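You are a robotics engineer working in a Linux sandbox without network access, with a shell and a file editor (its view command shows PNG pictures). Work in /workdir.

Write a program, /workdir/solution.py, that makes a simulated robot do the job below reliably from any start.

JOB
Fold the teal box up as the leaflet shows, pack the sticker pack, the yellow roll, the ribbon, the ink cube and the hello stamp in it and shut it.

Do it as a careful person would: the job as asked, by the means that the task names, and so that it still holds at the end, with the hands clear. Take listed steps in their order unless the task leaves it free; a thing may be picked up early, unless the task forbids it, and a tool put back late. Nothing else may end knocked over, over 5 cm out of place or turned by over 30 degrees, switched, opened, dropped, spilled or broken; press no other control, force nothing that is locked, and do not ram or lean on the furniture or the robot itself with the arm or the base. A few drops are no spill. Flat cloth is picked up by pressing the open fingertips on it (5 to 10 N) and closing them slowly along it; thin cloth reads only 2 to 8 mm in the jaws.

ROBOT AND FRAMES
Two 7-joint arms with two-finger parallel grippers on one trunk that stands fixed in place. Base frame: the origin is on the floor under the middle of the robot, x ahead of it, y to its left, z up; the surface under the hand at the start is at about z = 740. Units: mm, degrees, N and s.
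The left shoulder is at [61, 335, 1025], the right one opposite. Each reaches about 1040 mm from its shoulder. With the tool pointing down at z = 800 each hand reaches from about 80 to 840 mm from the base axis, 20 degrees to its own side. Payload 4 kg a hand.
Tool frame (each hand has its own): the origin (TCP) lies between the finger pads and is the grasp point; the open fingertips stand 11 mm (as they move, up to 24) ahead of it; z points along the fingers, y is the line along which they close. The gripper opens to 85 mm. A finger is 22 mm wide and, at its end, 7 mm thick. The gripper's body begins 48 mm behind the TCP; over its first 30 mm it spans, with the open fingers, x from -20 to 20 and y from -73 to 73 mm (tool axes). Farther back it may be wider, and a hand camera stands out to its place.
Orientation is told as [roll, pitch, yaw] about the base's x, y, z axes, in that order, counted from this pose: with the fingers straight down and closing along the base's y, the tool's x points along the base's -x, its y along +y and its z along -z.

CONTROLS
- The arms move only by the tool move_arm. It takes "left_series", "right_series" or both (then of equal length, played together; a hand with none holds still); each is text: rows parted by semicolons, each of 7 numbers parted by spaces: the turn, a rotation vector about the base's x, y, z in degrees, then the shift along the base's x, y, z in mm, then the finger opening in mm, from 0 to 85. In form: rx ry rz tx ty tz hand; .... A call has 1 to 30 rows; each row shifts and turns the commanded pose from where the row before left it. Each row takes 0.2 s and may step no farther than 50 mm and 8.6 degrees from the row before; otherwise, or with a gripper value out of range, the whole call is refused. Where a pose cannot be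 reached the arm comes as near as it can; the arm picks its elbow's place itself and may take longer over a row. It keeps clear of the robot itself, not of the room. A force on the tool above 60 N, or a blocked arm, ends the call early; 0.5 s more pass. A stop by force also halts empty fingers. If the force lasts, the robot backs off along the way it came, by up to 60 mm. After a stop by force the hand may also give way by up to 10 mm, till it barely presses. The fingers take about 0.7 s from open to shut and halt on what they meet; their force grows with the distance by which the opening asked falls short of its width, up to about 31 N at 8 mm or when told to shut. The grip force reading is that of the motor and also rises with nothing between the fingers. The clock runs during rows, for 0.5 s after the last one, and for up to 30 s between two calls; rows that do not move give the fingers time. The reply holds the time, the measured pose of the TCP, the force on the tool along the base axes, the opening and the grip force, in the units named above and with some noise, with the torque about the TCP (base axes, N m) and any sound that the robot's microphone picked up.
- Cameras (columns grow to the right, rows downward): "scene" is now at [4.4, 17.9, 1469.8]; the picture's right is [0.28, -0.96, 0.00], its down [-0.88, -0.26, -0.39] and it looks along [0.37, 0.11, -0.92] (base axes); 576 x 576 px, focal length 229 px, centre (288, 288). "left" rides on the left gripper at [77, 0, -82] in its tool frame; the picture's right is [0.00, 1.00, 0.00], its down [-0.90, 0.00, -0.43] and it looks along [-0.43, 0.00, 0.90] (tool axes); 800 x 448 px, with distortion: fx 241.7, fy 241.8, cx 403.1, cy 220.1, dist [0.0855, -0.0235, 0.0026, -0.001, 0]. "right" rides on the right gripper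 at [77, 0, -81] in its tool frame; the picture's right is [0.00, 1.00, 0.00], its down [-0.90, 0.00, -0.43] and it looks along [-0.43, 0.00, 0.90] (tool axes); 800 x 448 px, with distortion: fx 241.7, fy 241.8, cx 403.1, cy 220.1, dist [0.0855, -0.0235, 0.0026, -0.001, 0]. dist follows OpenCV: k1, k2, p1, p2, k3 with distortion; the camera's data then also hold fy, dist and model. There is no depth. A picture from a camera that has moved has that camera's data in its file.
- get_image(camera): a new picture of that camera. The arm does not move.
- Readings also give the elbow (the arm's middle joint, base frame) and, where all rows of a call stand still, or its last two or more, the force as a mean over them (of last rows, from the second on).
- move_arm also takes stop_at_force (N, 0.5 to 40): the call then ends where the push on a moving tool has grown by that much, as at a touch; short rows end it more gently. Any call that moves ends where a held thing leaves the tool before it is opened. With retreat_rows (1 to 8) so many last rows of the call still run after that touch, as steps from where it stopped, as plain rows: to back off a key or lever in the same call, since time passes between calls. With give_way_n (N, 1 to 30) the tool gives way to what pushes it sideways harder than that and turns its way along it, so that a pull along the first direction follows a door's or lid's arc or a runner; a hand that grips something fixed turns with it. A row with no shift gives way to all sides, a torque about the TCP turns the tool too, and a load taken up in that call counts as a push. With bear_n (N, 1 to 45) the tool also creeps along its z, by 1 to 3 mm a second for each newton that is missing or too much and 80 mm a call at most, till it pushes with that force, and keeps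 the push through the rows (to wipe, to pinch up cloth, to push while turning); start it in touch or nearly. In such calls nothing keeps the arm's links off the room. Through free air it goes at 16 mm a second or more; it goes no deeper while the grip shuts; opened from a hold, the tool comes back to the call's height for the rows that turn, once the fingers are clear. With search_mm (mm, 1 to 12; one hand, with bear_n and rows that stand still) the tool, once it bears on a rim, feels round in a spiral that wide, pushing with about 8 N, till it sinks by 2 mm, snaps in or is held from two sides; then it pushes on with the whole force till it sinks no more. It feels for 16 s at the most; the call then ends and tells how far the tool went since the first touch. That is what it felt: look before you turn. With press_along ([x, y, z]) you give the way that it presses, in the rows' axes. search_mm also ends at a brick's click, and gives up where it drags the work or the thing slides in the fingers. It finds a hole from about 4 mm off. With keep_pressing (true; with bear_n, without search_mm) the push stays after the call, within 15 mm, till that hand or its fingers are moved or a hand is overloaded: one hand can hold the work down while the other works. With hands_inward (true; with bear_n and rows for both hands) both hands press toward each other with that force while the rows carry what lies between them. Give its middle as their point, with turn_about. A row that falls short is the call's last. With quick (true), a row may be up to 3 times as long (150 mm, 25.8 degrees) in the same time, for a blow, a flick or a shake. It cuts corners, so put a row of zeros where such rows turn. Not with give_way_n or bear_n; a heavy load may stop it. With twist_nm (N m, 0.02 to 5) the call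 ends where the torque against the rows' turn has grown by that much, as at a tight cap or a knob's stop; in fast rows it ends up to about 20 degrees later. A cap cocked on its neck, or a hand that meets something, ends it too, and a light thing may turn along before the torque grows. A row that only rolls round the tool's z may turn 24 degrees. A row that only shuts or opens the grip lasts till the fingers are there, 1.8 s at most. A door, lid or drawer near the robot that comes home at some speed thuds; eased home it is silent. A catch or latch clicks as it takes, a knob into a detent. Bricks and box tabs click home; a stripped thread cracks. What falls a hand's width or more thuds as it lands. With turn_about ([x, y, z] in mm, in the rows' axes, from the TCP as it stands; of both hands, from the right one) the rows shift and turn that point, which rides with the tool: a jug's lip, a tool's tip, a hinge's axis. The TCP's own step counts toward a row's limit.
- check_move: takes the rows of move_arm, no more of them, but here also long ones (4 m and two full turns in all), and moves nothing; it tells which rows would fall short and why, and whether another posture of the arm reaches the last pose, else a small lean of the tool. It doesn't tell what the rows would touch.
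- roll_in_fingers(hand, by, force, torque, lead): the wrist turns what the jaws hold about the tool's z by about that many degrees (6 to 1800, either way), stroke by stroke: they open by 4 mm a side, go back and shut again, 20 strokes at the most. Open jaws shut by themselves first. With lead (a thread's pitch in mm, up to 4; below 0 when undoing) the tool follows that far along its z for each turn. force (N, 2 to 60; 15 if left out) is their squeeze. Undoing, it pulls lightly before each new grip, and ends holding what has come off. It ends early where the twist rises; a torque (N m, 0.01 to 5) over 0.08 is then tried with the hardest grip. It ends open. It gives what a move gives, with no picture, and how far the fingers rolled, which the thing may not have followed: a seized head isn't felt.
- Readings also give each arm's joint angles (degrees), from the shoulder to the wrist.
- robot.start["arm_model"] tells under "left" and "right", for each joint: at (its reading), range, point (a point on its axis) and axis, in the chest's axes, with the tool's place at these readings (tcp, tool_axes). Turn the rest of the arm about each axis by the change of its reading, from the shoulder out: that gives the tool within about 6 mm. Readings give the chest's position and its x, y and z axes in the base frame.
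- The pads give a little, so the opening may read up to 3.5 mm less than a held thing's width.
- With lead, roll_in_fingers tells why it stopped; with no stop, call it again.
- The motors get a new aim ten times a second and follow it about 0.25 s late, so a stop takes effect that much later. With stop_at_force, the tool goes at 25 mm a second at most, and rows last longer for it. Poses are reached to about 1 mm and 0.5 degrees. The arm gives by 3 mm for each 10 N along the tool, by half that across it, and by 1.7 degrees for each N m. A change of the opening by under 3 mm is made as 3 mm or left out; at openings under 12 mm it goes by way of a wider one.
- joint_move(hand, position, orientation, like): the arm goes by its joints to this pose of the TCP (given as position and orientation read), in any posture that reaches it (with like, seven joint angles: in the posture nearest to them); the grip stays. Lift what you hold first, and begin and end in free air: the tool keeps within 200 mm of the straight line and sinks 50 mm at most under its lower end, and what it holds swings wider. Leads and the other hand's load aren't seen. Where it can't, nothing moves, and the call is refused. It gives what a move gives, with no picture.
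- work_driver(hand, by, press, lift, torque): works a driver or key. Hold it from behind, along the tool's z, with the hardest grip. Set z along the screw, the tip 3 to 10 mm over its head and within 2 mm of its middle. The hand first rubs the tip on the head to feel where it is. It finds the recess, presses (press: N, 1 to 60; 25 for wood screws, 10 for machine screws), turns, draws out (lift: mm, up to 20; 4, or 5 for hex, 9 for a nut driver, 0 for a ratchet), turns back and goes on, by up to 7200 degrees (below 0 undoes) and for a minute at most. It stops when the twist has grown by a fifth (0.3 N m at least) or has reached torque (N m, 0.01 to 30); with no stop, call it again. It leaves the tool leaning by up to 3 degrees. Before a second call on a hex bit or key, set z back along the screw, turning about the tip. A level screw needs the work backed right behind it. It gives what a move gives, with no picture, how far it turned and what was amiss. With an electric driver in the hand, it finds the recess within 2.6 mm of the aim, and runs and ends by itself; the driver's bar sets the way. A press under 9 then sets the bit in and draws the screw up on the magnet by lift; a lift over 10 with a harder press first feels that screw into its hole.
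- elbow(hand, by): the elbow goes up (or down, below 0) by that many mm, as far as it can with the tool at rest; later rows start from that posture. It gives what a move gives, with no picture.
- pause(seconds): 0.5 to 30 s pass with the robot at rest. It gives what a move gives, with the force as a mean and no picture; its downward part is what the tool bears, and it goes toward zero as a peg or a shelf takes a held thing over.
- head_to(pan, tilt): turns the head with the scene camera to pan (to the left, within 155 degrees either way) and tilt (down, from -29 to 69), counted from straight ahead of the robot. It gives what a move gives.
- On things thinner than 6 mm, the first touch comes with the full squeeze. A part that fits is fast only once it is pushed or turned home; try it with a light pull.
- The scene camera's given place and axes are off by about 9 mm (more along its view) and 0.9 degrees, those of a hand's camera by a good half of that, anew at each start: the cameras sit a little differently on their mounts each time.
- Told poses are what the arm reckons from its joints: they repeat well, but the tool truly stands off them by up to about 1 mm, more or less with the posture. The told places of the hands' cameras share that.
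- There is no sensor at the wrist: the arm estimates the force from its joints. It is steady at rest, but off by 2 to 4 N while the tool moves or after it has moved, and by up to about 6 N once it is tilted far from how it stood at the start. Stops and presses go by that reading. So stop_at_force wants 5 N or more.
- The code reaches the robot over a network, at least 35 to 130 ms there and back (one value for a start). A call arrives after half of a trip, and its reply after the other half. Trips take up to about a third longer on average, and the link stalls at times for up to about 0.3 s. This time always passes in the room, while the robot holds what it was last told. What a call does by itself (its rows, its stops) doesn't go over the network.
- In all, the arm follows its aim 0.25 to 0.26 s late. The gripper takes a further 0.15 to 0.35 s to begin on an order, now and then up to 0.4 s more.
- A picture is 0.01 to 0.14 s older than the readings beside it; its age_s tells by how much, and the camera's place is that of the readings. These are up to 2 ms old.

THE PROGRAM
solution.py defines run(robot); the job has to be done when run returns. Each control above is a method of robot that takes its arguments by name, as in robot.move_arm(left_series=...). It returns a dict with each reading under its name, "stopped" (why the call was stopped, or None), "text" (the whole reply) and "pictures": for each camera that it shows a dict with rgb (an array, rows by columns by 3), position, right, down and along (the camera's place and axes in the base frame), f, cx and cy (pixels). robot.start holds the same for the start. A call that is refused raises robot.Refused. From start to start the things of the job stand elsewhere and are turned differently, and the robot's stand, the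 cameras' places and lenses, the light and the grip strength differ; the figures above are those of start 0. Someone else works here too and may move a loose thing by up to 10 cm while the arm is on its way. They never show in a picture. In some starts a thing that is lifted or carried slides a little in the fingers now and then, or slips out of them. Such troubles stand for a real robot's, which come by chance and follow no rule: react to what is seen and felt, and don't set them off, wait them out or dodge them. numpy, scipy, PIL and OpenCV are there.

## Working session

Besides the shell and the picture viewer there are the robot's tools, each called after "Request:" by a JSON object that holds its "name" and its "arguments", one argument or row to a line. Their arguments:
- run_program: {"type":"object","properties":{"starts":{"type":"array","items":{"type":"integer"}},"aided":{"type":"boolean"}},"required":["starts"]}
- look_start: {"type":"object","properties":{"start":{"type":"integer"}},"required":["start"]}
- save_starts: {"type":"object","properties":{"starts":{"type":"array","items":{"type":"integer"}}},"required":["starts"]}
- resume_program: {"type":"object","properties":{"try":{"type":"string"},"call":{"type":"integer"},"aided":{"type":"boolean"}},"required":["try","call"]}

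Start 0 reads:
time: 0.0
left_position: [477.9, 405.8, 995.1]
left_orientation: [0.0, 0.0, 0.0]
left_ft_force: [0.0, 0.0, 0.0]
left_moment: [0.0, 0.0, 0.0]
left_width: 85.1
left_gripper_force: 0.2
left_joint angles: [8.6, 19.2, 26.0, 94.4, -8.9, 68.5, -160.6]
left_elbow: [200.8, 315.0, 1421.0]
right_position: [528.3, -126.9, 1023.9]
right_orientation: [0.0, 0.0, 0.0]
right_ft_force: [0.0, 0.0, 0.0]
right_moment: [0.0, 0.0, 0.0]
right_width: 85.1
right_gripper_force: 0.0
right_joint angles: [2.9, 33.4, -37.3, 71.5, 19.8, 81.4, 141.6]
right_elbow: [288.9, -324.9, 1377.9]
chest position: [-0.1, 0.1, 1024.7]
chest axes: [[1.0, 0.0, 0.0], [0.0, 1.0, 0.0], [0.0, 0.0, 1.0]]
head pan, tilt: [16.5, 67.1]
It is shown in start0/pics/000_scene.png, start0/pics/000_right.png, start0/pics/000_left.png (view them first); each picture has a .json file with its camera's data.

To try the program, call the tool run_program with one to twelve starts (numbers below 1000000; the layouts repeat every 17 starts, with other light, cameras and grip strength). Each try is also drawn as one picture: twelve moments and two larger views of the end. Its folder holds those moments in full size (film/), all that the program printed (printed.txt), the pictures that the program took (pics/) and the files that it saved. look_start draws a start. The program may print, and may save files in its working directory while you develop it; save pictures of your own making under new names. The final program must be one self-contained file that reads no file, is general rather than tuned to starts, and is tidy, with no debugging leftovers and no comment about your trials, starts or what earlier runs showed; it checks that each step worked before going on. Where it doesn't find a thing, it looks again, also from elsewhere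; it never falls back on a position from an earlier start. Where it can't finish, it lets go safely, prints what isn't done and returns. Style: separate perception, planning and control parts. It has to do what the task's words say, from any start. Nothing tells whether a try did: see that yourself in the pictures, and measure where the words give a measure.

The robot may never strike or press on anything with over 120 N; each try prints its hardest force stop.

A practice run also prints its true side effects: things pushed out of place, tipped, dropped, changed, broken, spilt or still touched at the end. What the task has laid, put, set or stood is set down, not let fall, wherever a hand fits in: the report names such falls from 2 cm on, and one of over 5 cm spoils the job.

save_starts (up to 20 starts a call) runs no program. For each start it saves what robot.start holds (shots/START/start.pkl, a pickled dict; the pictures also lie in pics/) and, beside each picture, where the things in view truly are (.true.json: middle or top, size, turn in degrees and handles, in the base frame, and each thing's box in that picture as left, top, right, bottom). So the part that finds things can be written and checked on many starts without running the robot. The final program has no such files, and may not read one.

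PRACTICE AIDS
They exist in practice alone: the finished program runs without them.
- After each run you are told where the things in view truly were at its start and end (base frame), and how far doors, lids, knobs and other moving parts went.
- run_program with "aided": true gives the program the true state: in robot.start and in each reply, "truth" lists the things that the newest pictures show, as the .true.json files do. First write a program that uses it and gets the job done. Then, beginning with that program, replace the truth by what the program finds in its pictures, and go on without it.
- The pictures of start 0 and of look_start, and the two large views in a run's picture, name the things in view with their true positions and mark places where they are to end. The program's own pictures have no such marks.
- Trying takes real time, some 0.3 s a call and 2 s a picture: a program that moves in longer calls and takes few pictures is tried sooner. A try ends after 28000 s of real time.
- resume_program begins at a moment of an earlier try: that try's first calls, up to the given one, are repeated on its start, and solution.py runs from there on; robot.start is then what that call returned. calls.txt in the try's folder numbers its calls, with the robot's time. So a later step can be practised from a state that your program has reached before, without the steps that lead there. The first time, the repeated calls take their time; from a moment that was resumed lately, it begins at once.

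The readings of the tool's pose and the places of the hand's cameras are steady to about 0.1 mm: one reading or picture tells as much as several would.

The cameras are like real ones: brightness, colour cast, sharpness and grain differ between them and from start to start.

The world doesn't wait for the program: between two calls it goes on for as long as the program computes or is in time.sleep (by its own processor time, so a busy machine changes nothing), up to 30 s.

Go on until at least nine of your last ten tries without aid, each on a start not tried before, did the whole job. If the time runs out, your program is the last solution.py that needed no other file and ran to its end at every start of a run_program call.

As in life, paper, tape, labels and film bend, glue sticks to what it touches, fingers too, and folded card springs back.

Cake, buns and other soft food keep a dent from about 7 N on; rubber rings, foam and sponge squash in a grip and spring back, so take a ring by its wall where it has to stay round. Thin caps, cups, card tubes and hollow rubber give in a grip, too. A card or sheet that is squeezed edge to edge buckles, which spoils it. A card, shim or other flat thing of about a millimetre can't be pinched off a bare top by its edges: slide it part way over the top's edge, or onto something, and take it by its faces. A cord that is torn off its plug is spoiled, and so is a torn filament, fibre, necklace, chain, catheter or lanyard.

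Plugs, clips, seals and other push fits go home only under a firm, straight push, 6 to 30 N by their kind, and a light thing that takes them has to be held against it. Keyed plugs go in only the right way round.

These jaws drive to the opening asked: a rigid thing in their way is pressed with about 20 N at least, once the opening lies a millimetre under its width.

```bash
cd /workdir; ls -laR . | head -50; cat start0/pics/*.json; nproc; free -g; python3 -c "import cv2, scipy, numpy; print(cv2.__version__, scipy.__version__, numpy.__version__)"
```

```text
.:
total 16
drwxr-xr-x  4 agent agent 4096 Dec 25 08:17 .
drwxr-xr-x 22 root  root  4096 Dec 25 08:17 ..
drwxr-xr-x  2 agent agent 4096 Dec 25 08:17 pics
drwxr-xr-x  3 agent agent 4096 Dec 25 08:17 start0

./pics:
total 8
drwxr-xr-x 2 agent agent 4096 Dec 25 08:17 .
drwxr-xr-x 4 agent agent 4096 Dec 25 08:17 ..

./start0:
total 12
drwxr-xr-x 3 agent agent 4096 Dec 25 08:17 .
drwxr-xr-x 4 agent agent 4096 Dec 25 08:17 ..
drwxr-xr-x 2 agent agent 4096 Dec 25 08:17 pics

./start0/pics:
total 1376
drwxr-xr-x 2 agent agent   4096 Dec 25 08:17 .
drwxr-xr-x 3 agent agent   4096 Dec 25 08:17 ..
-rw-r--r-- 1 agent agent    273 Jan  1  1970 000_left.json
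-rw-r--r-- 1 agent agent 425041 Jan  1  1970 000_left.png
-rw-r--r-- 1 agent agent    273 Jan  1  1970 000_right.json
-rw-r--r-- 1 agent agent 421546 Jan  1  1970 000_right.png
-rw-r--r-- 1 agent agent    193 Jan  1  1970 000_scene.json
-rw-r--r-- 1 agent agent 537189 Jan  1  1970 000_scene.png
{"position": [401.4, 405.3, 1077.1], "right": [0.0016, 1.0, -0.0021], "down": [0.9034, -0.0006, 0.4287], "along": [0.4287, -0.0027, -0.9034], "f": 241.7, "cx": 403.1, "cy": 220.1, "fy": 241.8, "dist": [0.0855, -0.0235, 0.0026, -0.001, 0], "model": "radial", "age_s": 0.017}{"position": [450.4, -126.7, 1105.4], "right": [0.002, 1.0, -0.0021], "down": [0.9031, -0.0009, 0.4294], "along": [0.4294, -0.0028, -0.9031], "f": 241.7, "cx": 403.1, "cy": 220.1, "fy": 241.8, "dist": [0.0855, -0.0235, 0.0026, -0.001, 0], "model": "radial", "age_s": 0.031}{"position": [4.4, 17.9, 1469.8], "right": [0.2843, -0.9587, 0.0], "down": [-0.8833, -0.2619, -0.3888], "along": [0.3728, 0.1105, -0.9213], "f": 229.0, "cx": 288.0, "cy": 288.0, "age_s": 0.016}2
               total        used        free      shared  buff/cache   available
Mem:               3           0           3           0           0           3
Swap:              0           0           0
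4.12.0 1.16.1 2.3.5
```

View /workdir/start0/pics/000_scene.png

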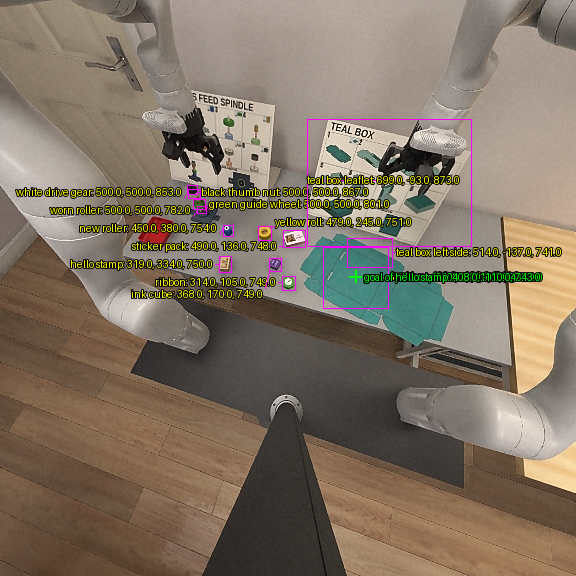

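View /workdir/start0/pics/000_right.png

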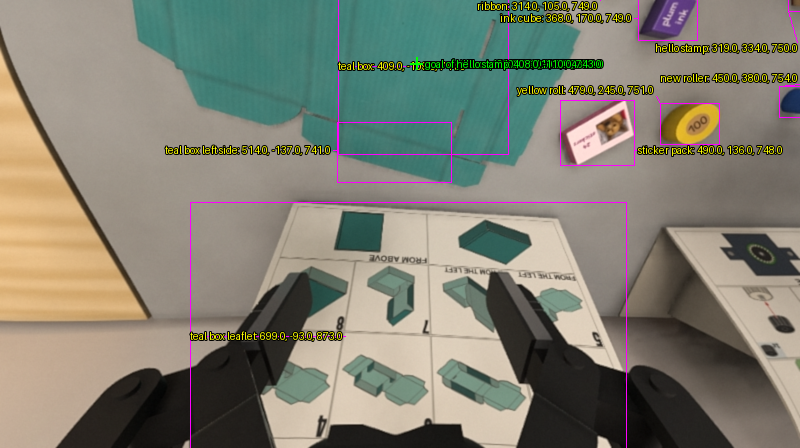

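View /workdir/start0/pics/000_left.png

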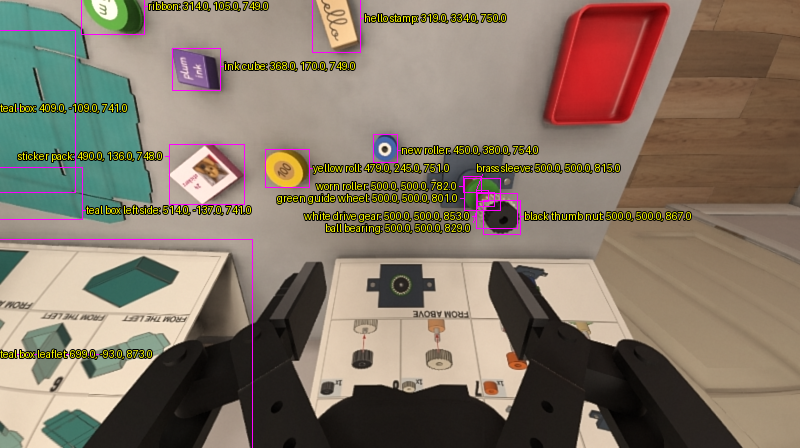

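Request:
{"name": "save_starts", "arguments": {
  "starts": [0,1,2,3,4,5,6,7,8,9,10,11,12,13,14,15,16]
}}

```text
shots/0: start.pkl, pics/000_scene.true.json, pics/000_right.true.json, pics/000_left.true.json
shots/1: start.pkl, pics/000_scene.true.json, pics/000_right.true.json, pics/000_left.true.json
shots/2: start.pkl, pics/000_scene.true.json, pics/000_right.true.json, pics/000_left.true.json
shots/3: start.pkl, pics/000_scene.true.json, pics/000_right.true.json, pics/000_left.true.json
shots/4: start.pkl, pics/000_scene.true.json, pics/000_right.true.json, pics/000_left.true.json
shots/5: start.pkl, pics/000_scene.true.json, pics/000_right.true.json, pics/000_left.true.json
shots/6: start.pkl, pics/000_scene.true.json, pics/000_right.true.json, pics/000_left.true.json
shots/7: start.pkl, pics/000_scene.true.json, pics/000_right.true.json, pics/000_left.true.json
shots/8: start.pkl, pics/000_scene.true.json, pics/000_right.true.json, pics/000_left.true.json
shots/9: start.pkl, pics/000_scene.true.json, pics/000_right.true.json, pics/000_left.true.json
shots/10: start.pkl, pics/000_scene.true.json, pics/000_right.true.json, pics/000_left.true.json
shots/11: start.pkl, pics/000_scene.true.json, pics/000_right.true.json, pics/000_left.true.json
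shots/12: start.pkl, pics/000_scene.true.json, pics/000_right.true.json, pics/000_left.true.json
shots/13: start.pkl, pics/000_scene.true.json, pics/000_right.true.json, pics/000_left.true.json
shots/14: start.pkl, pics/000_scene.true.json, pics/000_right.true.json, pics/000_left.true.json
shots/15: start.pkl, pics/000_scene.true.json, pics/000_right.true.json, pics/000_left.true.json
shots/16: start.pkl, pics/000_scene.true.json, pics/000_right.true.json, pics/000_left.true.json
```

```bash
cd /workdir; ls shots/0 shots/0/pics; cat shots/0/pics/000_scene.true.json; echo; python3 -c "
import pickle
s=pickle.load(open('shots/0/start.pkl','rb'))
for k,v in s.items():
    if k=='pictures':
        for c,p in v.items(): print(c,{a:(b.shape if hasattr(b,'shape') else b) for a,b in p.items()})
    else: print(k,repr(v))
"
```

```text
shots/0:
pics
start.pkl

shots/0/pics:
000_left.json
000_left.png
000_left.true.json
000_right.json
000_right.png
000_right.true.json
000_scene.json
000_scene.png
000_scene.true.json
{"time_s": 0.0, "things": [{"name": "teal box", "centre": [409.0, -109.0, 741.0], "size": [173.0, 163.0, 3.0], "yaw": 165.0, "tilt": 0, "foot_top_z": [740.0, 743.0], "box": [323, 247, 388, 308]}, {"name": "sticker pack", "centre": [490.0, 136.0, 748.0], "size": [70.0, 50.0, 16.0], "yaw": -57.0, "tilt": 0, "foot_top_z": [740.0, 756.0], "box": [283, 230, 305, 247]}, {"name": "teal box inside", "top": [408.0, -110.0, 743.0], "size": [146.0, 126.0], "yaw": 165.0}, {"name": "yellow roll", "centre": [479.0, 245.0, 751.0], "size": [47.0, 47.0, 22.0], "yaw": 138.0, "tilt": 0, "foot_top_z": [740.0, 762.0], "box": [258, 226, 271, 240]}, {"name": "ribbon", "centre": [314.0, 105.0, 749.0], "size": [42.0, 42.0, 18.0], "yaw": -25.0, "tilt": 0, "foot_top_z": [740.0, 758.0], "box":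 [282, 276, 295, 290]}, {"name": "ink cube", "centre": [368.0, 170.0, 749.0], "size": [33.0, 33.0, 19.0], "yaw": 170.0, "tilt": 0, "foot_top_z": [740.0, 759.0], "box": [269, 258, 281, 271]}, {"name": "hello stamp", "centre": [319.0, 334.0, 750.0], "size": [50.0, 30.0, 20.0], "yaw": 14.0, "tilt": 0, "foot_top_z": [740.0, 760.0], "box": [219, 256, 231, 272]}, {"name": "black thumb nut", "centre": [500.0, 500.0, 867.0], "size": [30.0, 29.0, 14.0], "yaw": -90.0, "tilt": 0, "foot_top_z": [860.0, 874.0], "box": [187, 185, 197, 194]}, {"name": "white drive gear", "centre": [500.0, 500.0, 853.0], "size": [36.0, 34.0, 12.0], "yaw": -90.0, "tilt": 0, "foot_top_z": [847.0, 859.0], "box": [188, 189, 200, 198]}, {"name": "ball bearing", "centre": [500.0, 500.0, 829.0], "size": [22.0, 21.0, 11.0], "yaw": -90.0, "tilt": 0, "foot_top_z": [824.0, 835.0]}, {"name": "brass sleeve", "centre": [500.0, 500.0, 815.0], "size": [16.0, 15.0, 18.0], "yaw": -90.0, "tilt": 0, "foot_top_z": [806.0, 824.0]}, {"name": "green guide wheel", "centre": [500.0, 500.0, 801.0], "size": [40.0, 38.0, 10.0], "yaw": -90.0, "tilt": 0, "foot_top_z": [796.0, 806.0], "box": [193, 199, 205, 209]}, {"name": "worn roller", "centre": [500.0, 500.0, 782.0], "size": [30.0, 29.0, 28.0], "yaw": -90.0, "tilt": 0, "foot_top_z": [768.0, 796.0], "box": [197, 206, 206, 213]}, {"name": "new roller", "centre": [450.0, 380.0, 754.0], "size": [30.0, 29.0, 28.0], "yaw": -90.0, "tilt": 0, "foot_top_z": [740.0, 768.0], "box": [223, 225, 233, 236]}, {"name": "teal box leaflet", "centre": [699.0, -93.0, 873.0], "size": [420.0, 193.0, 265.0], "yaw": -94.0, "tilt": 0, "foot_top_z": [740.0, 1005.0], "box": [307, 119, 471, 246]}, {"name": "teal box left side", "centre": [514.0, -137.0, 741.0], "moves": "turns", "axis": [-0.26, -0.96, 0.0], "pivot":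 [492.0, -131.0, 741.0], "now": 0.0, "shut_open": [90.0, 0.0], "box": [347, 238, 392, 267]}]}
stopped None
text 'time: 0.0\nleft_position: [477.9, 405.8, 995.1]\nleft_orientation: [0.0, 0.0, 0.0]\nleft_ft_force: [0.0, 0.0, 0.0]\nleft_moment: [0.0, 0.0, 0.0]\nleft_width: 85.1\nleft_gripper_force: 0.2\nleft_joint angles: [8.6, 19.2, 26.0, 94.4, -8.9, 68.5, -160.6]\nleft_elbow: [200.8, 315.0, 1421.0]\nright_position: [528.3, -126.9, 1023.9]\nright_orientation: [0.0, 0.0, 0.0]\nright_ft_force: [0.0, 0.0, 0.0]\nright_moment: [0.0, 0.0, 0.0]\nright_width: 85.1\nright_gripper_force: 0.0\nright_joint angles: [2.9, 33.4, -37.3, 71.5, 19.8, 81.4, 141.6]\nright_elbow: [288.9, -324.9, 1377.9]\nchest position: [-0.1, 0.1, 1024.7]\nchest axes: [[1.0, 0.0, 0.0], [0.0, 1.0, 0.0], [0.0, 0.0, 1.0]]\nhead pan, tilt: [16.5, 67.1]'
time 0.0
left_position [477.9, 405.8, 995.1]
left_orientation [0.0, 0.0, 0.0]
left_ft_force [0.0, 0.0, 0.0]
left_moment [0.0, 0.0, 0.0]
left_width 85.1
left_gripper_force 0.2
left_joint angles [8.6, 19.2, 26.0, 94.4, -8.9, 68.5, -160.6]
left_elbow [200.8, 315.0, 1421.0]
right_position [528.3, -126.9, 1023.9]
right_orientation [0.0, 0.0, 0.0]
right_ft_force [0.0, 0.0, 0.0]
right_moment [0.0, 0.0, 0.0]
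right_width 85.1
right_gripper_force 0.0
right_joint angles [2.9, 33.4, -37.3, 71.5, 19.8, 81.4, 141.6]
right_elbow [288.9, -324.9, 1377.9]
chest position [-0.1, 0.1, 1024.7]
chest axes [[1.0, 0.0, 0.0], [0.0, 1.0, 0.0], [0.0, 0.0, 1.0]]
head pan, tilt [16.5, 67.1]
scene {'position': (3,), 'right': (3,), 'down': (3,), 'along': (3,), 'f': 229.0, 'cx': 288.0, 'cy': 288.0, 'age_s': 0.016, 'rgb': (576, 576, 3)}
right {'position': (3,), 'right': (3,), 'down': (3,), 'along': (3,), 'f': 241.7, 'cx': 403.1, 'cy': 220.1, 'fy': 241.8, 'dist': (5,), 'model': 'radial', 'age_s': 0.031, 'rgb': (448, 800, 3)}
left {'position': (3,), 'right': (3,), 'down': (3,), 'along': (3,), 'f': 241.7, 'cx': 403.1, 'cy': 220.1, 'fy': 241.8, 'dist': (5,), 'model': 'radial', 'age_s': 0.017, 'rgb': (448, 800, 3)}
arm_model {'left': {'at': [8.61, 19.25, 26.01, 94.38, -8.92, 68.48, -160.58], 'range': [[-175.0, 175.0], [-126.0, 126.0], [-175.0, 175.0], [2.0, 145.0], [-175.0, 175.0], [-117.0, 117.0], [-175.0, 175.0]], 'point': [[60.0, 330.0, -128.4], [60.8, 335.3, 0.0], [130.3, 331.2, 198.6], [200.7, 314.8, 396.3], [385.2, 373.2, 318.8], [478.2, 405.8, 279.9], [478.1, 405.7, 112.4]], 'axis': [[0.0, 0.0, -1.0], [0.1497, 0.9887, 0.0], [0.3259, -0.0494, 0.9441], [-0.2748, 0.9506, 0.1446], [0.877, 0.3094, -0.3675], [-0.3326, 0.9431, 0.0003], [-0.0008, 0.0001, -1.0]], 'slides': [False, False, False, False, False, False, False], 'tcp': [478.0, 405.7, -29.6], 'tool_axes': [[-1.0, -0.0002, 0.0008], [-0.0002, 1.0, 0.0001], [-0.0008, 0.0001, -1.0]]}, 'right': {'at': [2.85, 33.41, -37.35, 71.46, 19.76, 81.39, 141.56], 'range': [[-175.0, 175.0], [-126.0, 126.0], [-175.0, 175.0], [2.0, 145.0], [-175.0, 175.0], [-117.0, 117.0], [-175.0, 175.0]], 'point': [[60.0, -330.0, -128.4], [60.3, -335.4, 0.0], [176.3, -336.0, 175.6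], [288.5, -325.3, 353.4], [446.5, -192.3, 324.3], [528.4, -127.1, 308.4], [528.3, -127.0, 141.0]], 'axis': [[0.0, 0.0, 1.0], [-0.0498, 0.9988, 0.0], [-0.55, -0.0274, -0.8347], [-0.5454, 0.7688, 0.3341], [-0.7746, -0.6145, 0.1496], [-0.6215, 0.7834, -0.0001], [-0.0001, 0.0001, 1.0]], 'slides': [False, False, False, False, False, False, False], 'tcp': [528.4, -127.0, -1.1], 'tool_axes': [[-1.0, 0.0002, -0.0001], [0.0002, 1.0, -0.0001], [0.0001, -0.0001, -1.0]]}}
```

```bash
cd /workdir; python3 -c "
import json,pickle
for i in range(17):
    t=json.load(open(f'shots/{i}/pics/000_scene.true.json'))
    s=pickle.load(open(f'shots/{i}/start.pkl','rb'))
    print('==',i,s['left_position'],s['right_position'],s['head pan, tilt'],s['chest position'])
    for th in t['things']:
        if 'teal' in th['name'] or th['name'] in ('sticker pack','yellow roll','ribbon','ink cube','hello stamp'):
            print('   ',th['name'],th.get('centre',th.get('top')),th.get('size'),th.get('yaw'),th.get('pivot',''))
    print('   others',[(th['name'],th.get('centre')) for th in t['things'] if not('teal' in th['name'] or th['name'] in ('sticker pack','yellow roll','ribbon','ink cube','hello stamp'))][:])
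"
python3 -c "
from PIL import Image
ims=[Image.open(f'/workdir/shots/{i}/pics/000_scene.png').crop((80,60,560,400)) for i in range(17)]
W=Image.new('RGB',(480*3,340*3))
for i in range(9): W.paste(ims[i],((i%3)*480,(i//3)*340))
W.save('/workdir/pics/m0.png')
W=Image.new('RGB',(480*3,340*3))
for i in range(8): W.paste(ims[9+i],((i%3)*480,(i//3)*340))
W.save('/workdir/pics/m1.png')
"
```

```text
== 0 [477.9, 405.8, 995.1] [528.3, -126.9, 1023.9] [16.5, 67.1] [-0.1, 0.1, 1024.7]
    teal box [409.0, -109.0, 741.0] [173.0, 163.0, 3.0] 165.0 
    sticker pack [490.0, 136.0, 748.0] [70.0, 50.0, 16.0] -57.0 
    teal box inside [408.0, -110.0, 743.0] [146.0, 126.0] 165.0 
    yellow roll [479.0, 245.0, 751.0] [47.0, 47.0, 22.0] 138.0 
    ribbon [314.0, 105.0, 749.0] [42.0, 42.0, 18.0] -25.0 
    ink cube [368.0, 170.0, 749.0] [33.0, 33.0, 19.0] 170.0 
    hello stamp [319.0, 334.0, 750.0] [50.0, 30.0, 20.0] 14.0 
    teal box leaflet [699.0, -93.0, 873.0] [420.0, 193.0, 265.0] -94.0 
    teal box left side [514.0, -137.0, 741.0] None None [492.0, -131.0, 741.0]
   others [('black thumb nut', [500.0, 500.0, 867.0]), ('white drive gear', [500.0, 500.0, 853.0]), ('ball bearing', [500.0, 500.0, 829.0]), ('brass sleeve', [500.0, 500.0, 815.0]), ('green guide wheel', [500.0, 500.0, 801.0]), ('worn roller', [500.0, 500.0, 782.0]), ('new roller', [450.0, 380.0, 754.0])]
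== 1 [511.8, 183.0, 1025.5] [489.5, -236.0, 982.9] [-18.1, 68.0] [-0.0, 0.0, 1024.8]
    teal box [402.0, -199.0, 741.0] [173.0, 163.0, 3.0] 170.0 
    sticker pack [590.0, 133.0, 748.0] [70.0, 50.0, 16.0] -83.0 
    teal box inside [401.0, -201.0, 743.0] [146.0, 126.0] 170.0 
    yellow roll [290.0, 123.0, 751.0] [47.0, 47.0, 22.0] -173.0 
    ribbon [481.0, 64.0, 749.0] [42.0, 42.0, 18.0] 157.0 
    ink cube [654.0, 103.0, 749.0] [33.0, 33.0, 19.0] 2.0 
    hello stamp [401.0, 202.0, 750.0] [50.0, 30.0, 20.0] -180.0 
    teal box left side [509.0, -219.0, 741.0] None None [487.0, -215.0, 741.0]
    teal box left back ear [490.0, -321.0, 741.0] None None [495.0, -296.0, 741.0]
    teal box leaflet [696.0, -181.0, 873.0] [420.0, 193.0, 265.0] -92.0 
    teal box back wall [383.0, -302.0, 741.0] None None [387.0, -279.0, 741.0]
    teal box left front ear [528.0, -114.0, 741.0] None None [524.0, -142.0, 741.0]
    teal box front wall [420.0, -96.0, 741.0] None None [416.0, -119.0, 741.0]
   others [('black thumb nut', [500.0, 400.0, 867.0]), ('white drive gear', [500.0, 400.0, 853.0]), ('orange collar', [500.0, 400.0, 841.0])]
== 2 [518.2, 166.2, 994.5] [493.8, -227.5, 1067.1] [-1.2, 50.1] [-0.1, -0.0, 1024.8]
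    teal box [365.0, -180.0, 741.0] [173.0, 163.0, 3.0] 176.0 
    sticker pack [609.0, 106.0, 748.0] [70.0, 50.0, 16.0] 28.0 
    teal box inside [365.0, -181.0, 743.0] [146.0, 126.0] 176.0 
    yellow roll [395.0, 116.0, 751.0] [47.0, 47.0, 22.0] -44.0 
    ribbon [499.0, 210.0, 749.0] [42.0, 42.0, 18.0] 63.0 
    ink cube [414.0, 37.0, 749.0] [33.0, 33.0, 19.0] 133.0 
    hello stamp [321.0, 75.0, 750.0] [50.0, 30.0, 20.0] -177.0 
    teal box leaflet [713.0, -249.0, 873.0] [420.0, 193.0, 265.0] -84.0 
   others [('black thumb nut', [500.0, 400.0, 867.0]), ('white drive gear', [500.0, 400.0, 853.0]), ('new roller', [450.0, 280.0, 754.0]), ('orange collar', [500.0, 400.0, 841.0]), ('ball bearing', [500.0, 400.0, 829.0]), ('brass sleeve', [500.0, 400.0, 815.0]), ('green guide wheel', [500.0, 400.0, 801.0]), ('worn roller', [500.0, 400.0, 782.0])]
== 3 [465.9, 280.1, 1039.5] [435.3, -147.0, 1076.5] [-3.2, 57.9] [0.0, -0.0, 1024.8]
    teal box [471.0, -214.0, 741.0] [173.0, 163.0, 3.0] -165.0 
    sticker pack [488.0, 25.0, 748.0] [70.0, 50.0, 16.0] -169.0 
    teal box inside [471.0, -215.0, 743.0] [146.0, 126.0] -165.0 
    yellow roll [493.0, 201.0, 751.0] [47.0, 47.0, 22.0] -1.0 
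    ribbon [436.0, 119.0, 749.0] [42.0, 42.0, 18.0] 14.0 
    ink cube [354.0, 125.0, 749.0] [33.0, 33.0, 19.0] -91.0 
    hello stamp [602.0, 125.0, 750.0] [50.0, 30.0, 20.0] -156.0 
    teal box front wall [443.0, -113.0, 741.0] None None [449.0, -135.0, 741.0]
   others [('black thumb nut', [550.0, 400.0, 867.0]), ('white drive gear', [550.0, 400.0, 853.0]), ('orange collar', [550.0, 400.0, 841.0]), ('ball bearing', [550.0, 400.0, 829.0]), ('brass sleeve', [550.0, 400.0, 815.0]), ('green guide wheel', [550.0, 400.0, 801.0]), ('new roller', [500.0, 280.0, 754.0]), ('worn roller', [550.0, 400.0, 782.0])]
== 4 [480.3, 254.1, 1035.5] [447.5, -105.3, 1033.7] [-12.1, 68.8] [0.1, -0.0, 1024.9]
    teal box [334.0, -246.0, 741.0] [173.0, 163.0, 3.0] 174.0 
    sticker pack [455.0, 145.0, 748.0] [70.0, 50.0, 16.0] -26.0 
    teal box inside [334.0, -247.0, 743.0] [146.0, 126.0] 174.0 
    yellow roll [429.0, -4.0, 751.0] [47.0, 47.0, 22.0] -74.0 
    ribbon [294.0, 213.0, 749.0] [42.0, 42.0, 18.0] 107.0 
    ink cube [487.0, 256.0, 749.0] [33.0, 33.0, 19.0] -124.0 
    hello stamp [365.0, 143.0, 750.0] [50.0, 30.0, 20.0] -179.0 
    teal box left front ear [453.0, -150.0, 741.0] None None [451.0, -178.0, 741.0]
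    teal box leaflet [659.0, -166.0, 873.0] [420.0, 193.0, 265.0] -84.0 
   others [('black thumb nut', [450.0, 400.0, 867.0]), ('white drive gear', [450.0, 400.0, 853.0]), ('ball bearing', [450.0, 400.0, 829.0]), ('brass sleeve', [450.0, 400.0, 815.0]), ('green guide wheel', [450.0, 400.0, 801.0]), ('new roller', [400.0, 280.0, 754.0]), ('worn roller', [450.0, 400.0, 782.0])]
== 5 [507.3, 195.6, 1036.6] [438.4, -138.4, 1044.8] [-8.9, 62.1] [-0.1, 0.2, 1024.9]
    teal box [388.0, -228.0, 741.0] [173.0, 163.0, 3.0] 172.0 
    sticker pack [369.0, 82.0, 748.0] [70.0, 50.0, 16.0] -104.0 
    teal box inside [388.0, -230.0, 743.0] [146.0, 126.0] 172.0 
    yellow roll [358.0, 177.0, 751.0] [47.0, 47.0, 22.0] 91.0 
    ribbon [476.0, 43.0, 749.0] [42.0, 42.0, 18.0] 8.0 
    ink cube [284.0, 67.0, 749.0] [33.0, 33.0, 19.0] -111.0 
    hello stamp [494.0, 217.0, 750.0] [50.0, 30.0, 20.0] 79.0 
    teal box front wall [404.0, -125.0, 741.0] None None [400.0, -148.0, 741.0]
    teal box wall top [407.0, -100.0, 741.0] None None [407.0, -103.0, 741.0]
    teal box inner wall [411.0, -74.0, 741.0] None None [408.0, -96.0, 741.0]
    teal box left front ear [512.0, -139.0, 741.0] None None [508.0, -167.0, 741.0]
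   others [('black thumb nut', [450.0, 400.0, 867.0]), ('white drive gear', [450.0, 400.0, 853.0]), ('orange collar', [450.0, 400.0, 841.0]), ('ball bearing', [450.0, 400.0, 829.0]), ('brass sleeve', [450.0, 400.0, 815.0])]
== 6 [537.4, 79.0, 975.2] [525.4, -294.1, 1009.0] [-6.3, 62.3] [0.0, 0.1, 1024.9]
    teal box [420.0, -298.0, 741.0] [173.0, 163.0, 3.0] 169.0 
    sticker pack [594.0, -22.0, 748.0] [70.0, 50.0, 16.0] -63.0 
    teal box inside [420.0, -300.0, 743.0] [146.0, 126.0] 169.0 
    yellow roll [438.0, 22.0, 751.0] [47.0, 47.0, 22.0] -90.0 
    ribbon [494.0, -78.0, 749.0] [42.0, 42.0, 18.0] -168.0 
    ink cube [692.0, 46.0, 749.0] [33.0, 33.0, 19.0] 15.0 
    hello stamp [509.0, 117.0, 750.0] [50.0, 30.0, 20.0] 163.0 
    teal box left side [527.0, -319.0, 741.0] None None [505.0, -315.0, 741.0]
    teal box left front ear [547.0, -214.0, 741.0] None None [543.0, -242.0, 741.0]
   others [('new roller', [500.0, 180.0, 754.0]), ('black thumb nut', [550.0, 300.0, 867.0]), ('white drive gear', [550.0, 300.0, 853.0]), ('orange collar', [550.0, 300.0, 841.0]), ('ball bearing', [550.0, 300.0, 829.0]), ('brass sleeve', [550.0, 300.0, 815.0]), ('green guide wheel', [550.0, 300.0, 801.0])]
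== 7 [478.8, 257.2, 1019.2] [513.2, -178.9, 988.5] [-4.8, 65.8] [-0.1, -0.1, 1024.6]
    teal box [487.0, -228.0, 741.0] [173.0, 163.0, 3.0] -170.0 
    sticker pack [530.0, 92.0, 748.0] [70.0, 50.0, 16.0] 71.0 
    teal box inside [487.0, -230.0, 743.0] [146.0, 126.0] -170.0 
    yellow roll [452.0, 56.0, 751.0] [47.0, 47.0, 22.0] -86.0 
    ribbon [379.0, 234.0, 749.0] [42.0, 42.0, 18.0] -18.0 
    ink cube [567.0, -10.0, 749.0] [33.0, 33.0, 19.0] -45.0 
    hello stamp [606.0, 186.0, 750.0] [50.0, 30.0, 20.0] -82.0 
    teal box front wall [469.0, -125.0, 741.0] None None [473.0, -148.0, 741.0]
    teal box left side [594.0, -210.0, 741.0] None None [572.0, -214.0, 741.0]
    teal box wall top [465.0, -100.0, 741.0] None None [466.0, -103.0, 741.0]
    teal box left front ear [576.0, -105.0, 741.0] None None [582.0, -133.0, 741.0]
   others [('black thumb nut', [550.0, 400.0, 867.0]), ('white drive gear', [550.0, 400.0, 853.0]), ('orange collar', [550.0, 400.0, 841.0]), ('ball bearing', [550.0, 400.0, 829.0]), ('brass sleeve', [550.0, 400.0, 815.0])]
== 8 [490.7, 233.3, 995.5] [505.0, -201.7, 987.2] [-20.1, 68.8] [0.1, -0.0, 1024.9]
    teal box [396.0, -181.0, 741.0] [173.0, 163.0, 3.0] 154.0 
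    sticker pack [339.0, 145.0, 748.0] [70.0, 50.0, 16.0] 164.0 
    teal box inside [395.0, -183.0, 743.0] [146.0, 126.0] 154.0 
    yellow roll [640.0, 68.0, 751.0] [47.0, 47.0, 22.0] -149.0 
    ribbon [535.0, 94.0, 749.0] [42.0, 42.0, 18.0] -159.0 
    ink cube [298.0, 14.0, 749.0] [33.0, 33.0, 19.0] -171.0 
    hello stamp [398.0, 58.0, 750.0] [50.0, 30.0, 20.0] -44.0 
    teal box left side [493.0, -230.0, 741.0] None None [473.0, -220.0, 741.0]
    teal box left front ear [541.0, -134.0, 741.0] None None [529.0, -160.0, 741.0]
   others [('black thumb nut', [500.0, 400.0, 867.0]), ('white drive gear', [500.0, 400.0, 853.0]), ('orange collar', [500.0, 400.0, 841.0]), ('ball bearing', [500.0, 400.0, 829.0]), ('brass sleeve', [500.0, 400.0, 815.0]), ('new roller', [450.0, 280.0, 754.0]), ('green guide wheel', [500.0, 400.0, 801.0])]
== 9 [484.7, 245.3, 990.9] [491.5, -232.8, 1071.3] [-8.8, 59.0] [0.1, -0.0, 1024.6]
    teal box [376.0, -192.0, 741.0] [173.0, 163.0, 3.0] -176.0 
    sticker pack [473.0, 83.0, 748.0] [70.0, 50.0, 16.0] -174.0 
    teal box inside [376.0, -194.0, 743.0] [146.0, 126.0] -176.0 
    yellow roll [307.0, 186.0, 751.0] [47.0, 47.0, 22.0] -172.0 
    ribbon [432.0, 206.0, 749.0] [42.0, 42.0, 18.0] -9.0 
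    ink cube [358.0, 81.0, 749.0] [33.0, 33.0, 19.0] -38.0 
    hello stamp [298.0, 79.0, 750.0] [50.0, 30.0, 20.0] 76.0 
   others [('black thumb nut', [450.0, 400.0, 867.0]), ('white drive gear', [450.0, 400.0, 853.0]), ('orange collar', [450.0, 400.0, 841.0]), ('ball bearing', [450.0, 400.0, 829.0]), ('brass sleeve', [450.0, 400.0, 815.0]), ('green guide wheel', [450.0, 400.0, 801.0]), ('new roller', [400.0, 280.0, 754.0]), ('worn roller', [450.0, 400.0, 782.0]), ('feed spindle leaflet', [679.0, 400.0, 873.0])]
== 10 [508.1, 436.1, 988.3] [447.3, -106.9, 1061.3] [3.7, 57.0] [-0.2, -0.1, 1024.9]
    teal box [504.0, -100.0, 741.0] [173.0, 163.0, 3.0] 147.0 
    sticker pack [374.0, 97.0, 748.0] [70.0, 50.0, 16.0] -100.0 
    teal box inside [503.0, -101.0, 743.0] [146.0, 126.0] 147.0 
    yellow roll [621.0, 199.0, 751.0] [47.0, 47.0, 22.0] 55.0 
    ribbon [515.0, 188.0, 749.0] [42.0, 42.0, 18.0] -36.0 
    ink cube [587.0, 317.0, 749.0] [33.0, 33.0, 19.0] -132.0 
    hello stamp [439.0, 265.0, 750.0] [50.0, 30.0, 20.0] 104.0 
   others [('black thumb nut', [550.0, 450.0, 867.0]), ('white drive gear', [550.0, 450.0, 853.0]), ('orange collar', [550.0, 450.0, 841.0]), ('ball bearing', [550.0, 450.0, 829.0]), ('brass sleeve', [550.0, 450.0, 815.0]), ('green guide wheel', [550.0, 450.0, 801.0]), ('worn roller', [550.0, 450.0, 782.0]), ('new roller', [500.0, 330.0, 754.0]), ('scrap tray', [420.0, 575.0, 752.0])]
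== 11 [555.6, 521.2, 987.6] [373.8, -42.7, 1020.0] [5.4, 55.7] [0.1, 0.2, 1025.1]
    teal box [414.0, -60.0, 741.0] [173.0, 163.0, 3.0] -179.0 
    sticker pack [435.0, 315.0, 748.0] [70.0, 50.0, 16.0] 164.0 
    teal box inside [414.0, -61.0, 743.0] [146.0, 126.0] -179.0 
    yellow roll [379.0, 221.0, 751.0] [47.0, 47.0, 22.0] 50.0 
    ribbon [534.0, 251.0, 749.0] [42.0, 42.0, 18.0] -29.0 
    ink cube [320.0, 315.0, 749.0] [33.0, 33.0, 19.0] 119.0 
    hello stamp [255.0, 129.0, 750.0] [50.0, 30.0, 20.0] 14.0 
    teal box right side [305.0, -63.0, 741.0] None None [327.0, -62.0, 741.0]
    teal box front wall [411.0, 44.0, 741.0] None None [412.0, 22.0, 741.0]
    teal box right front ear [302.0, 44.0, 741.0] None None [302.0, 16.0, 741.0]
   others [('black thumb nut', [450.0, 500.0, 867.0]), ('white drive gear', [450.0, 500.0, 853.0]), ('feed spindle leaflet', [679.0, 500.0, 873.0]), ('brass sleeve', [450.0, 500.0, 815.0]), ('green guide wheel', [450.0, 500.0, 801.0]), ('worn roller', [450.0, 500.0, 782.0])]
== 12 [493.8, 226.5, 996.9] [483.5, -249.7, 992.4] [-9.7, 63.4] [0.1, -0.0, 1024.9]
    teal box [407.0, -196.0, 741.0] [173.0, 163.0, 3.0] 156.0 
    sticker pack [478.0, 44.0, 748.0] [70.0, 50.0, 16.0] 147.0 
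    teal box inside [407.0, -198.0, 743.0] [146.0, 126.0] 156.0 
    yellow roll [325.0, 239.0, 751.0] [47.0, 47.0, 22.0] -113.0 
    ribbon [500.0, 256.0, 749.0] [42.0, 42.0, 18.0] 90.0 
    ink cube [299.0, 4.0, 749.0] [33.0, 33.0, 19.0] 15.0 
    hello stamp [351.0, 89.0, 750.0] [50.0, 30.0, 20.0] 57.0 
    teal box left side [507.0, -241.0, 741.0] None None [486.0, -232.0, 741.0]
    teal box left back ear [464.0, -336.0, 741.0] None None [475.0, -313.0, 741.0]
    teal box left front ear [551.0, -144.0, 741.0] None None [540.0, -170.0, 741.0]
    teal box back wall [365.0, -292.0, 741.0] None None [374.0, -271.0, 741.0]
   others [('black thumb nut', [500.0, 450.0, 867.0]), ('white drive gear', [500.0, 450.0, 853.0]), ('new roller', [450.0, 330.0, 754.0]), ('orange collar', [500.0, 450.0, 841.0]), ('ball bearing', [500.0, 450.0, 829.0])]
== 13 [469.5, 272.3, 1055.8] [516.1, -170.2, 1019.3] [-0.2, 61.5] [-0.1, -0.2, 1024.9]
    teal box [374.0, -216.0, 741.0] [173.0, 163.0, 3.0] -173.0 
    sticker pack [414.0, 206.0, 748.0] [70.0, 50.0, 16.0] 61.0 
    teal box inside [374.0, -218.0, 743.0] [146.0, 126.0] -173.0 
    yellow roll [475.0, -36.0, 751.0] [47.0, 47.0, 22.0] 17.0 
    ribbon [324.0, 239.0, 749.0] [42.0, 42.0, 18.0] -87.0 
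    ink cube [481.0, 41.0, 749.0] [33.0, 33.0, 19.0] -17.0 
    hello stamp [305.0, 64.0, 750.0] [50.0, 30.0, 20.0] -106.0 
    teal box leaflet [716.0, -228.0, 873.0] [420.0, 193.0, 265.0] -94.0 
    teal box left side [483.0, -203.0, 741.0] None None [460.0, -206.0, 741.0]
    teal box left front ear [469.0, -97.0, 741.0] None None [473.0, -125.0, 741.0]
   others [('black thumb nut', [500.0, 400.0, 867.0]), ('white drive gear', [500.0, 400.0, 853.0]), ('ball bearing', [500.0, 400.0, 829.0]), ('brass sleeve', [500.0, 400.0, 815.0]), ('green guide wheel', [500.0, 400.0, 801.0]), ('new roller', [450.0, 280.0, 754.0])]
== 14 [501.1, 211.2, 996.0] [508.6, -191.1, 1038.4] [-11.4, 59.0] [-0.2, 0.1, 1024.7]
    teal box [493.0, -213.0, 741.0] [173.0, 163.0, 3.0] 179.0 
    sticker pack [442.0, 82.0, 748.0] [70.0, 50.0, 16.0] -137.0 
    teal box inside [493.0, -215.0, 743.0] [146.0, 126.0] 179.0 
    yellow roll [559.0, 100.0, 751.0] [47.0, 47.0, 22.0] 87.0 
    ribbon [347.0, 65.0, 749.0] [42.0, 42.0, 18.0] 105.0 
    ink cube [412.0, 184.0, 749.0] [33.0, 33.0, 19.0] 37.0 
    hello stamp [506.0, 185.0, 750.0] [50.0, 30.0, 20.0] -159.0 
    teal box front wall [494.0, -109.0, 741.0] None None [494.0, -132.0, 741.0]
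   others [('black thumb nut', [550.0, 400.0, 867.0]), ('white drive gear', [550.0, 400.0, 853.0]), ('orange collar', [550.0, 400.0, 841.0]), ('new roller', [500.0, 280.0, 754.0]), ('ball bearing', [550.0, 400.0, 829.0]), ('brass sleeve', [550.0, 400.0, 815.0]), ('green guide wheel', [550.0, 400.0, 801.0]), ('worn roller', [550.0, 400.0, 782.0])]
== 15 [490.5, 233.4, 1042.3] [494.1, -226.3, 1040.6] [-4.5, 56.3] [-0.1, -0.1, 1024.9]
    teal box [437.0, -235.0, 741.0] [173.0, 163.0, 3.0] -164.0 
    sticker pack [641.0, -11.0, 748.0] [70.0, 50.0, 16.0] 162.0 
    teal box inside [438.0, -237.0, 743.0] [146.0, 126.0] -164.0 
    yellow roll [566.0, 181.0, 751.0] [47.0, 47.0, 22.0] -138.0 
    ribbon [472.0, 50.0, 749.0] [42.0, 42.0, 18.0] 95.0 
    ink cube [356.0, 71.0, 749.0] [33.0, 33.0, 19.0] 51.0 
    hello stamp [445.0, 236.0, 750.0] [50.0, 30.0, 20.0] 106.0 
    teal box left side [542.0, -205.0, 741.0] None None [520.0, -212.0, 741.0]
    teal box left back ear [570.0, -305.0, 741.0] None None [564.0, -281.0, 741.0]
   others [('black thumb nut', [550.0, 350.0, 867.0]), ('white drive gear', [550.0, 350.0, 853.0]), ('ball bearing', [550.0, 350.0, 829.0]), ('brass sleeve', [550.0, 350.0, 815.0]), ('green guide wheel', [550.0, 350.0, 801.0]), ('new roller', [500.0, 230.0, 754.0]), ('worn roller', [550.0, 350.0, 782.0])]
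== 16 [520.2, 157.2, 999.6] [480.2, -255.3, 1058.6] [-12.9, 59.2] [-0.0, -0.0, 1024.7]
    teal box [475.0, -252.0, 741.0] [173.0, 163.0, 3.0] 171.0 
    sticker pack [491.0, 104.0, 748.0] [70.0, 50.0, 16.0] 77.0 
    teal box inside [475.0, -254.0, 743.0] [146.0, 126.0] 171.0 
    yellow roll [652.0, -9.0, 751.0] [47.0, 47.0, 22.0] 153.0 
    ribbon [571.0, 28.0, 749.0] [42.0, 42.0, 18.0] -2.0 
    ink cube [336.0, 105.0, 749.0] [33.0, 33.0, 19.0] -53.0 
    hello stamp [368.0, 4.0, 750.0] [50.0, 30.0, 20.0] 11.0 
   others [('black thumb nut', [500.0, 350.0, 867.0]), ('white drive gear', [500.0, 350.0, 853.0]), ('orange collar', [500.0, 350.0, 841.0]), ('ball bearing', [500.0, 350.0, 829.0]), ('new roller', [450.0, 230.0, 754.0]), ('brass sleeve', [500.0, 350.0, 815.0]), ('green guide wheel', [500.0, 350.0, 801.0]), ('worn roller', [500.0, 350.0, 782.0]), ('feed spindle leaflet', [729.0, 350.0, 873.0])]
```

View /workdir/pics/m0.png

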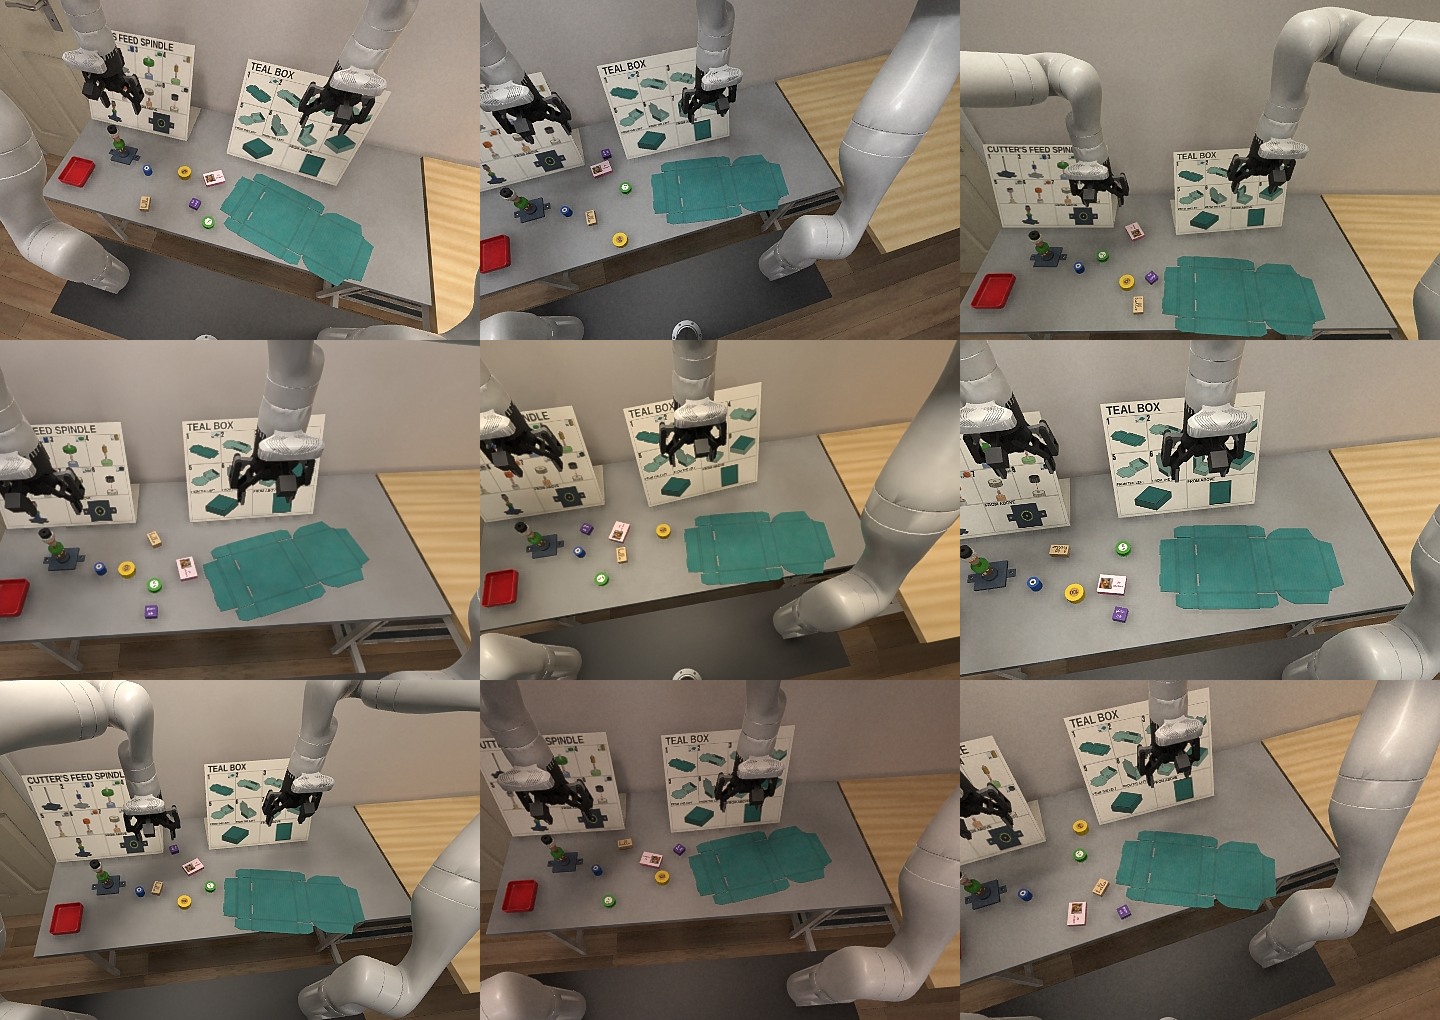

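View /workdir/pics/m1.png

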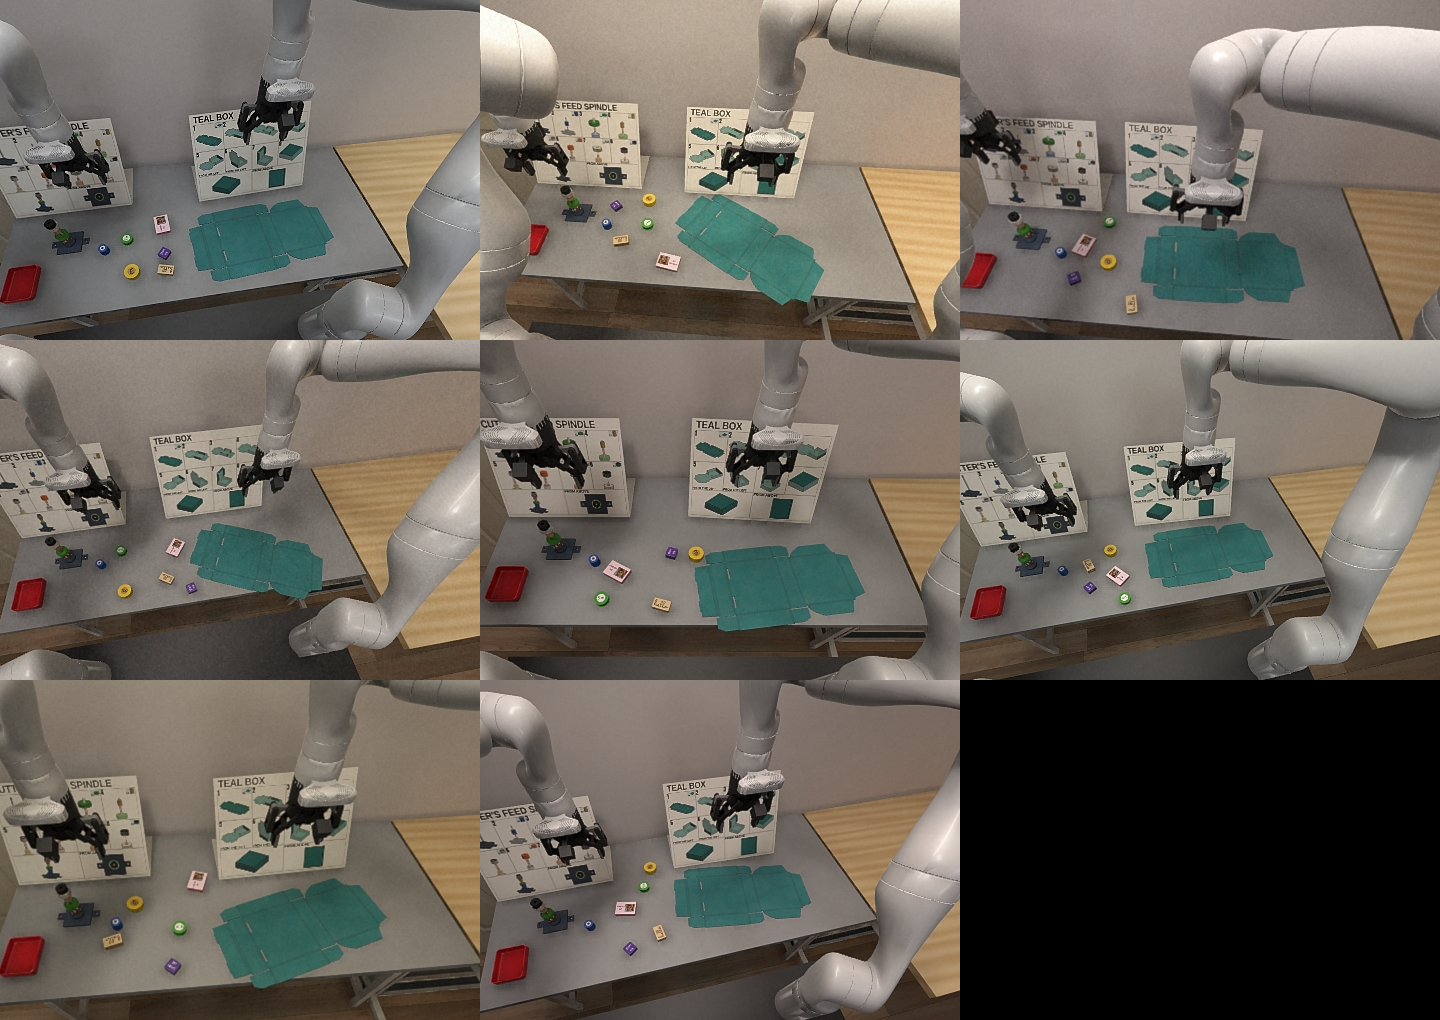

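```bash
mkdir -p /workdir/dev; cd /workdir; cat > dev/base0.py <<'EOF'
import numpy as np, cv2, math, time
from scipy.spatial.transform import Rotation as Rot
R0 = np.diag([-1.0, 1.0, -1.0])
def pose_of(r, h):
    return np.array(r[h+'_position'], float), Rot.from_euler('xyz', r[h+'_orientation'], degrees=True).as_matrix() @ R0
class Ctl:
    def __init__(s, robot):
        s.robot = robot; s.last = robot.start
        s.w = {h: float(min(85, robot.start[h+'_width'])) for h in ('left','right')}
    def pose(s, h): return pose_of(s.last, h)
    def go(s, h, p, R=None, w=None, step=45, **kw):
        p0, R1 = s.pose(h)
        if R is None: R = R1
        if w is not None: s.w[h] = w
        rv = Rot.from_matrix(R @ R1.T).as_rotvec(degrees=True)
        d = np.array(p, float) - p0
        n = int(max(1, math.ceil(np.linalg.norm(d)/step), math.ceil(np.linalg.norm(rv)/8)))
        row = ' '.join('%.3f' % v for v in list(rv/n)+list(d/n)+[s.w[h]])
        s.last = s.robot.move_arm(**{h+'_series': ';'.join([row]*n)}, **kw)
        return s.last
def ori(r,p,y): return Rot.from_euler('xyz',[r,p,y],degrees=True).as_matrix() @ R0
EOF
cat dev/base0.py > solution.py; cat >> solution.py <<'EOF'
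def run(robot):
    c = Ctl(robot)
    print(robot.start.get('truth'))
    def shot(p, R):
        r = c.go('right', p, R)
        print(r['text'], list(r.keys()), list(r.get('pictures',{}).keys()))
        r = robot.get_image(camera='right')
        print(r['text'], list(r.keys()), list(r.get('pictures',{}).keys()))
    shot([540,-93,1000], ori(0,-30,0))
    shot([560,-93,990], ori(0,-10,0))
    shot([590,-10,990], ori(0,-10,0))
    shot([590,-180,990], ori(0,-10,0))
    shot([570,-180,920], ori(0,-10,0))
    shot([570,-10,920], ori(0,-10,0))
    shot([450,-180,900], ori(0,25,-15))
    shot([450,-40,830], ori(0,25,-15))
    shot([430,-170,830], ori(0,25,-15))
    shot([400,-310,830], ori(0,25,-15))
EOF
```

```text
(no output)
```

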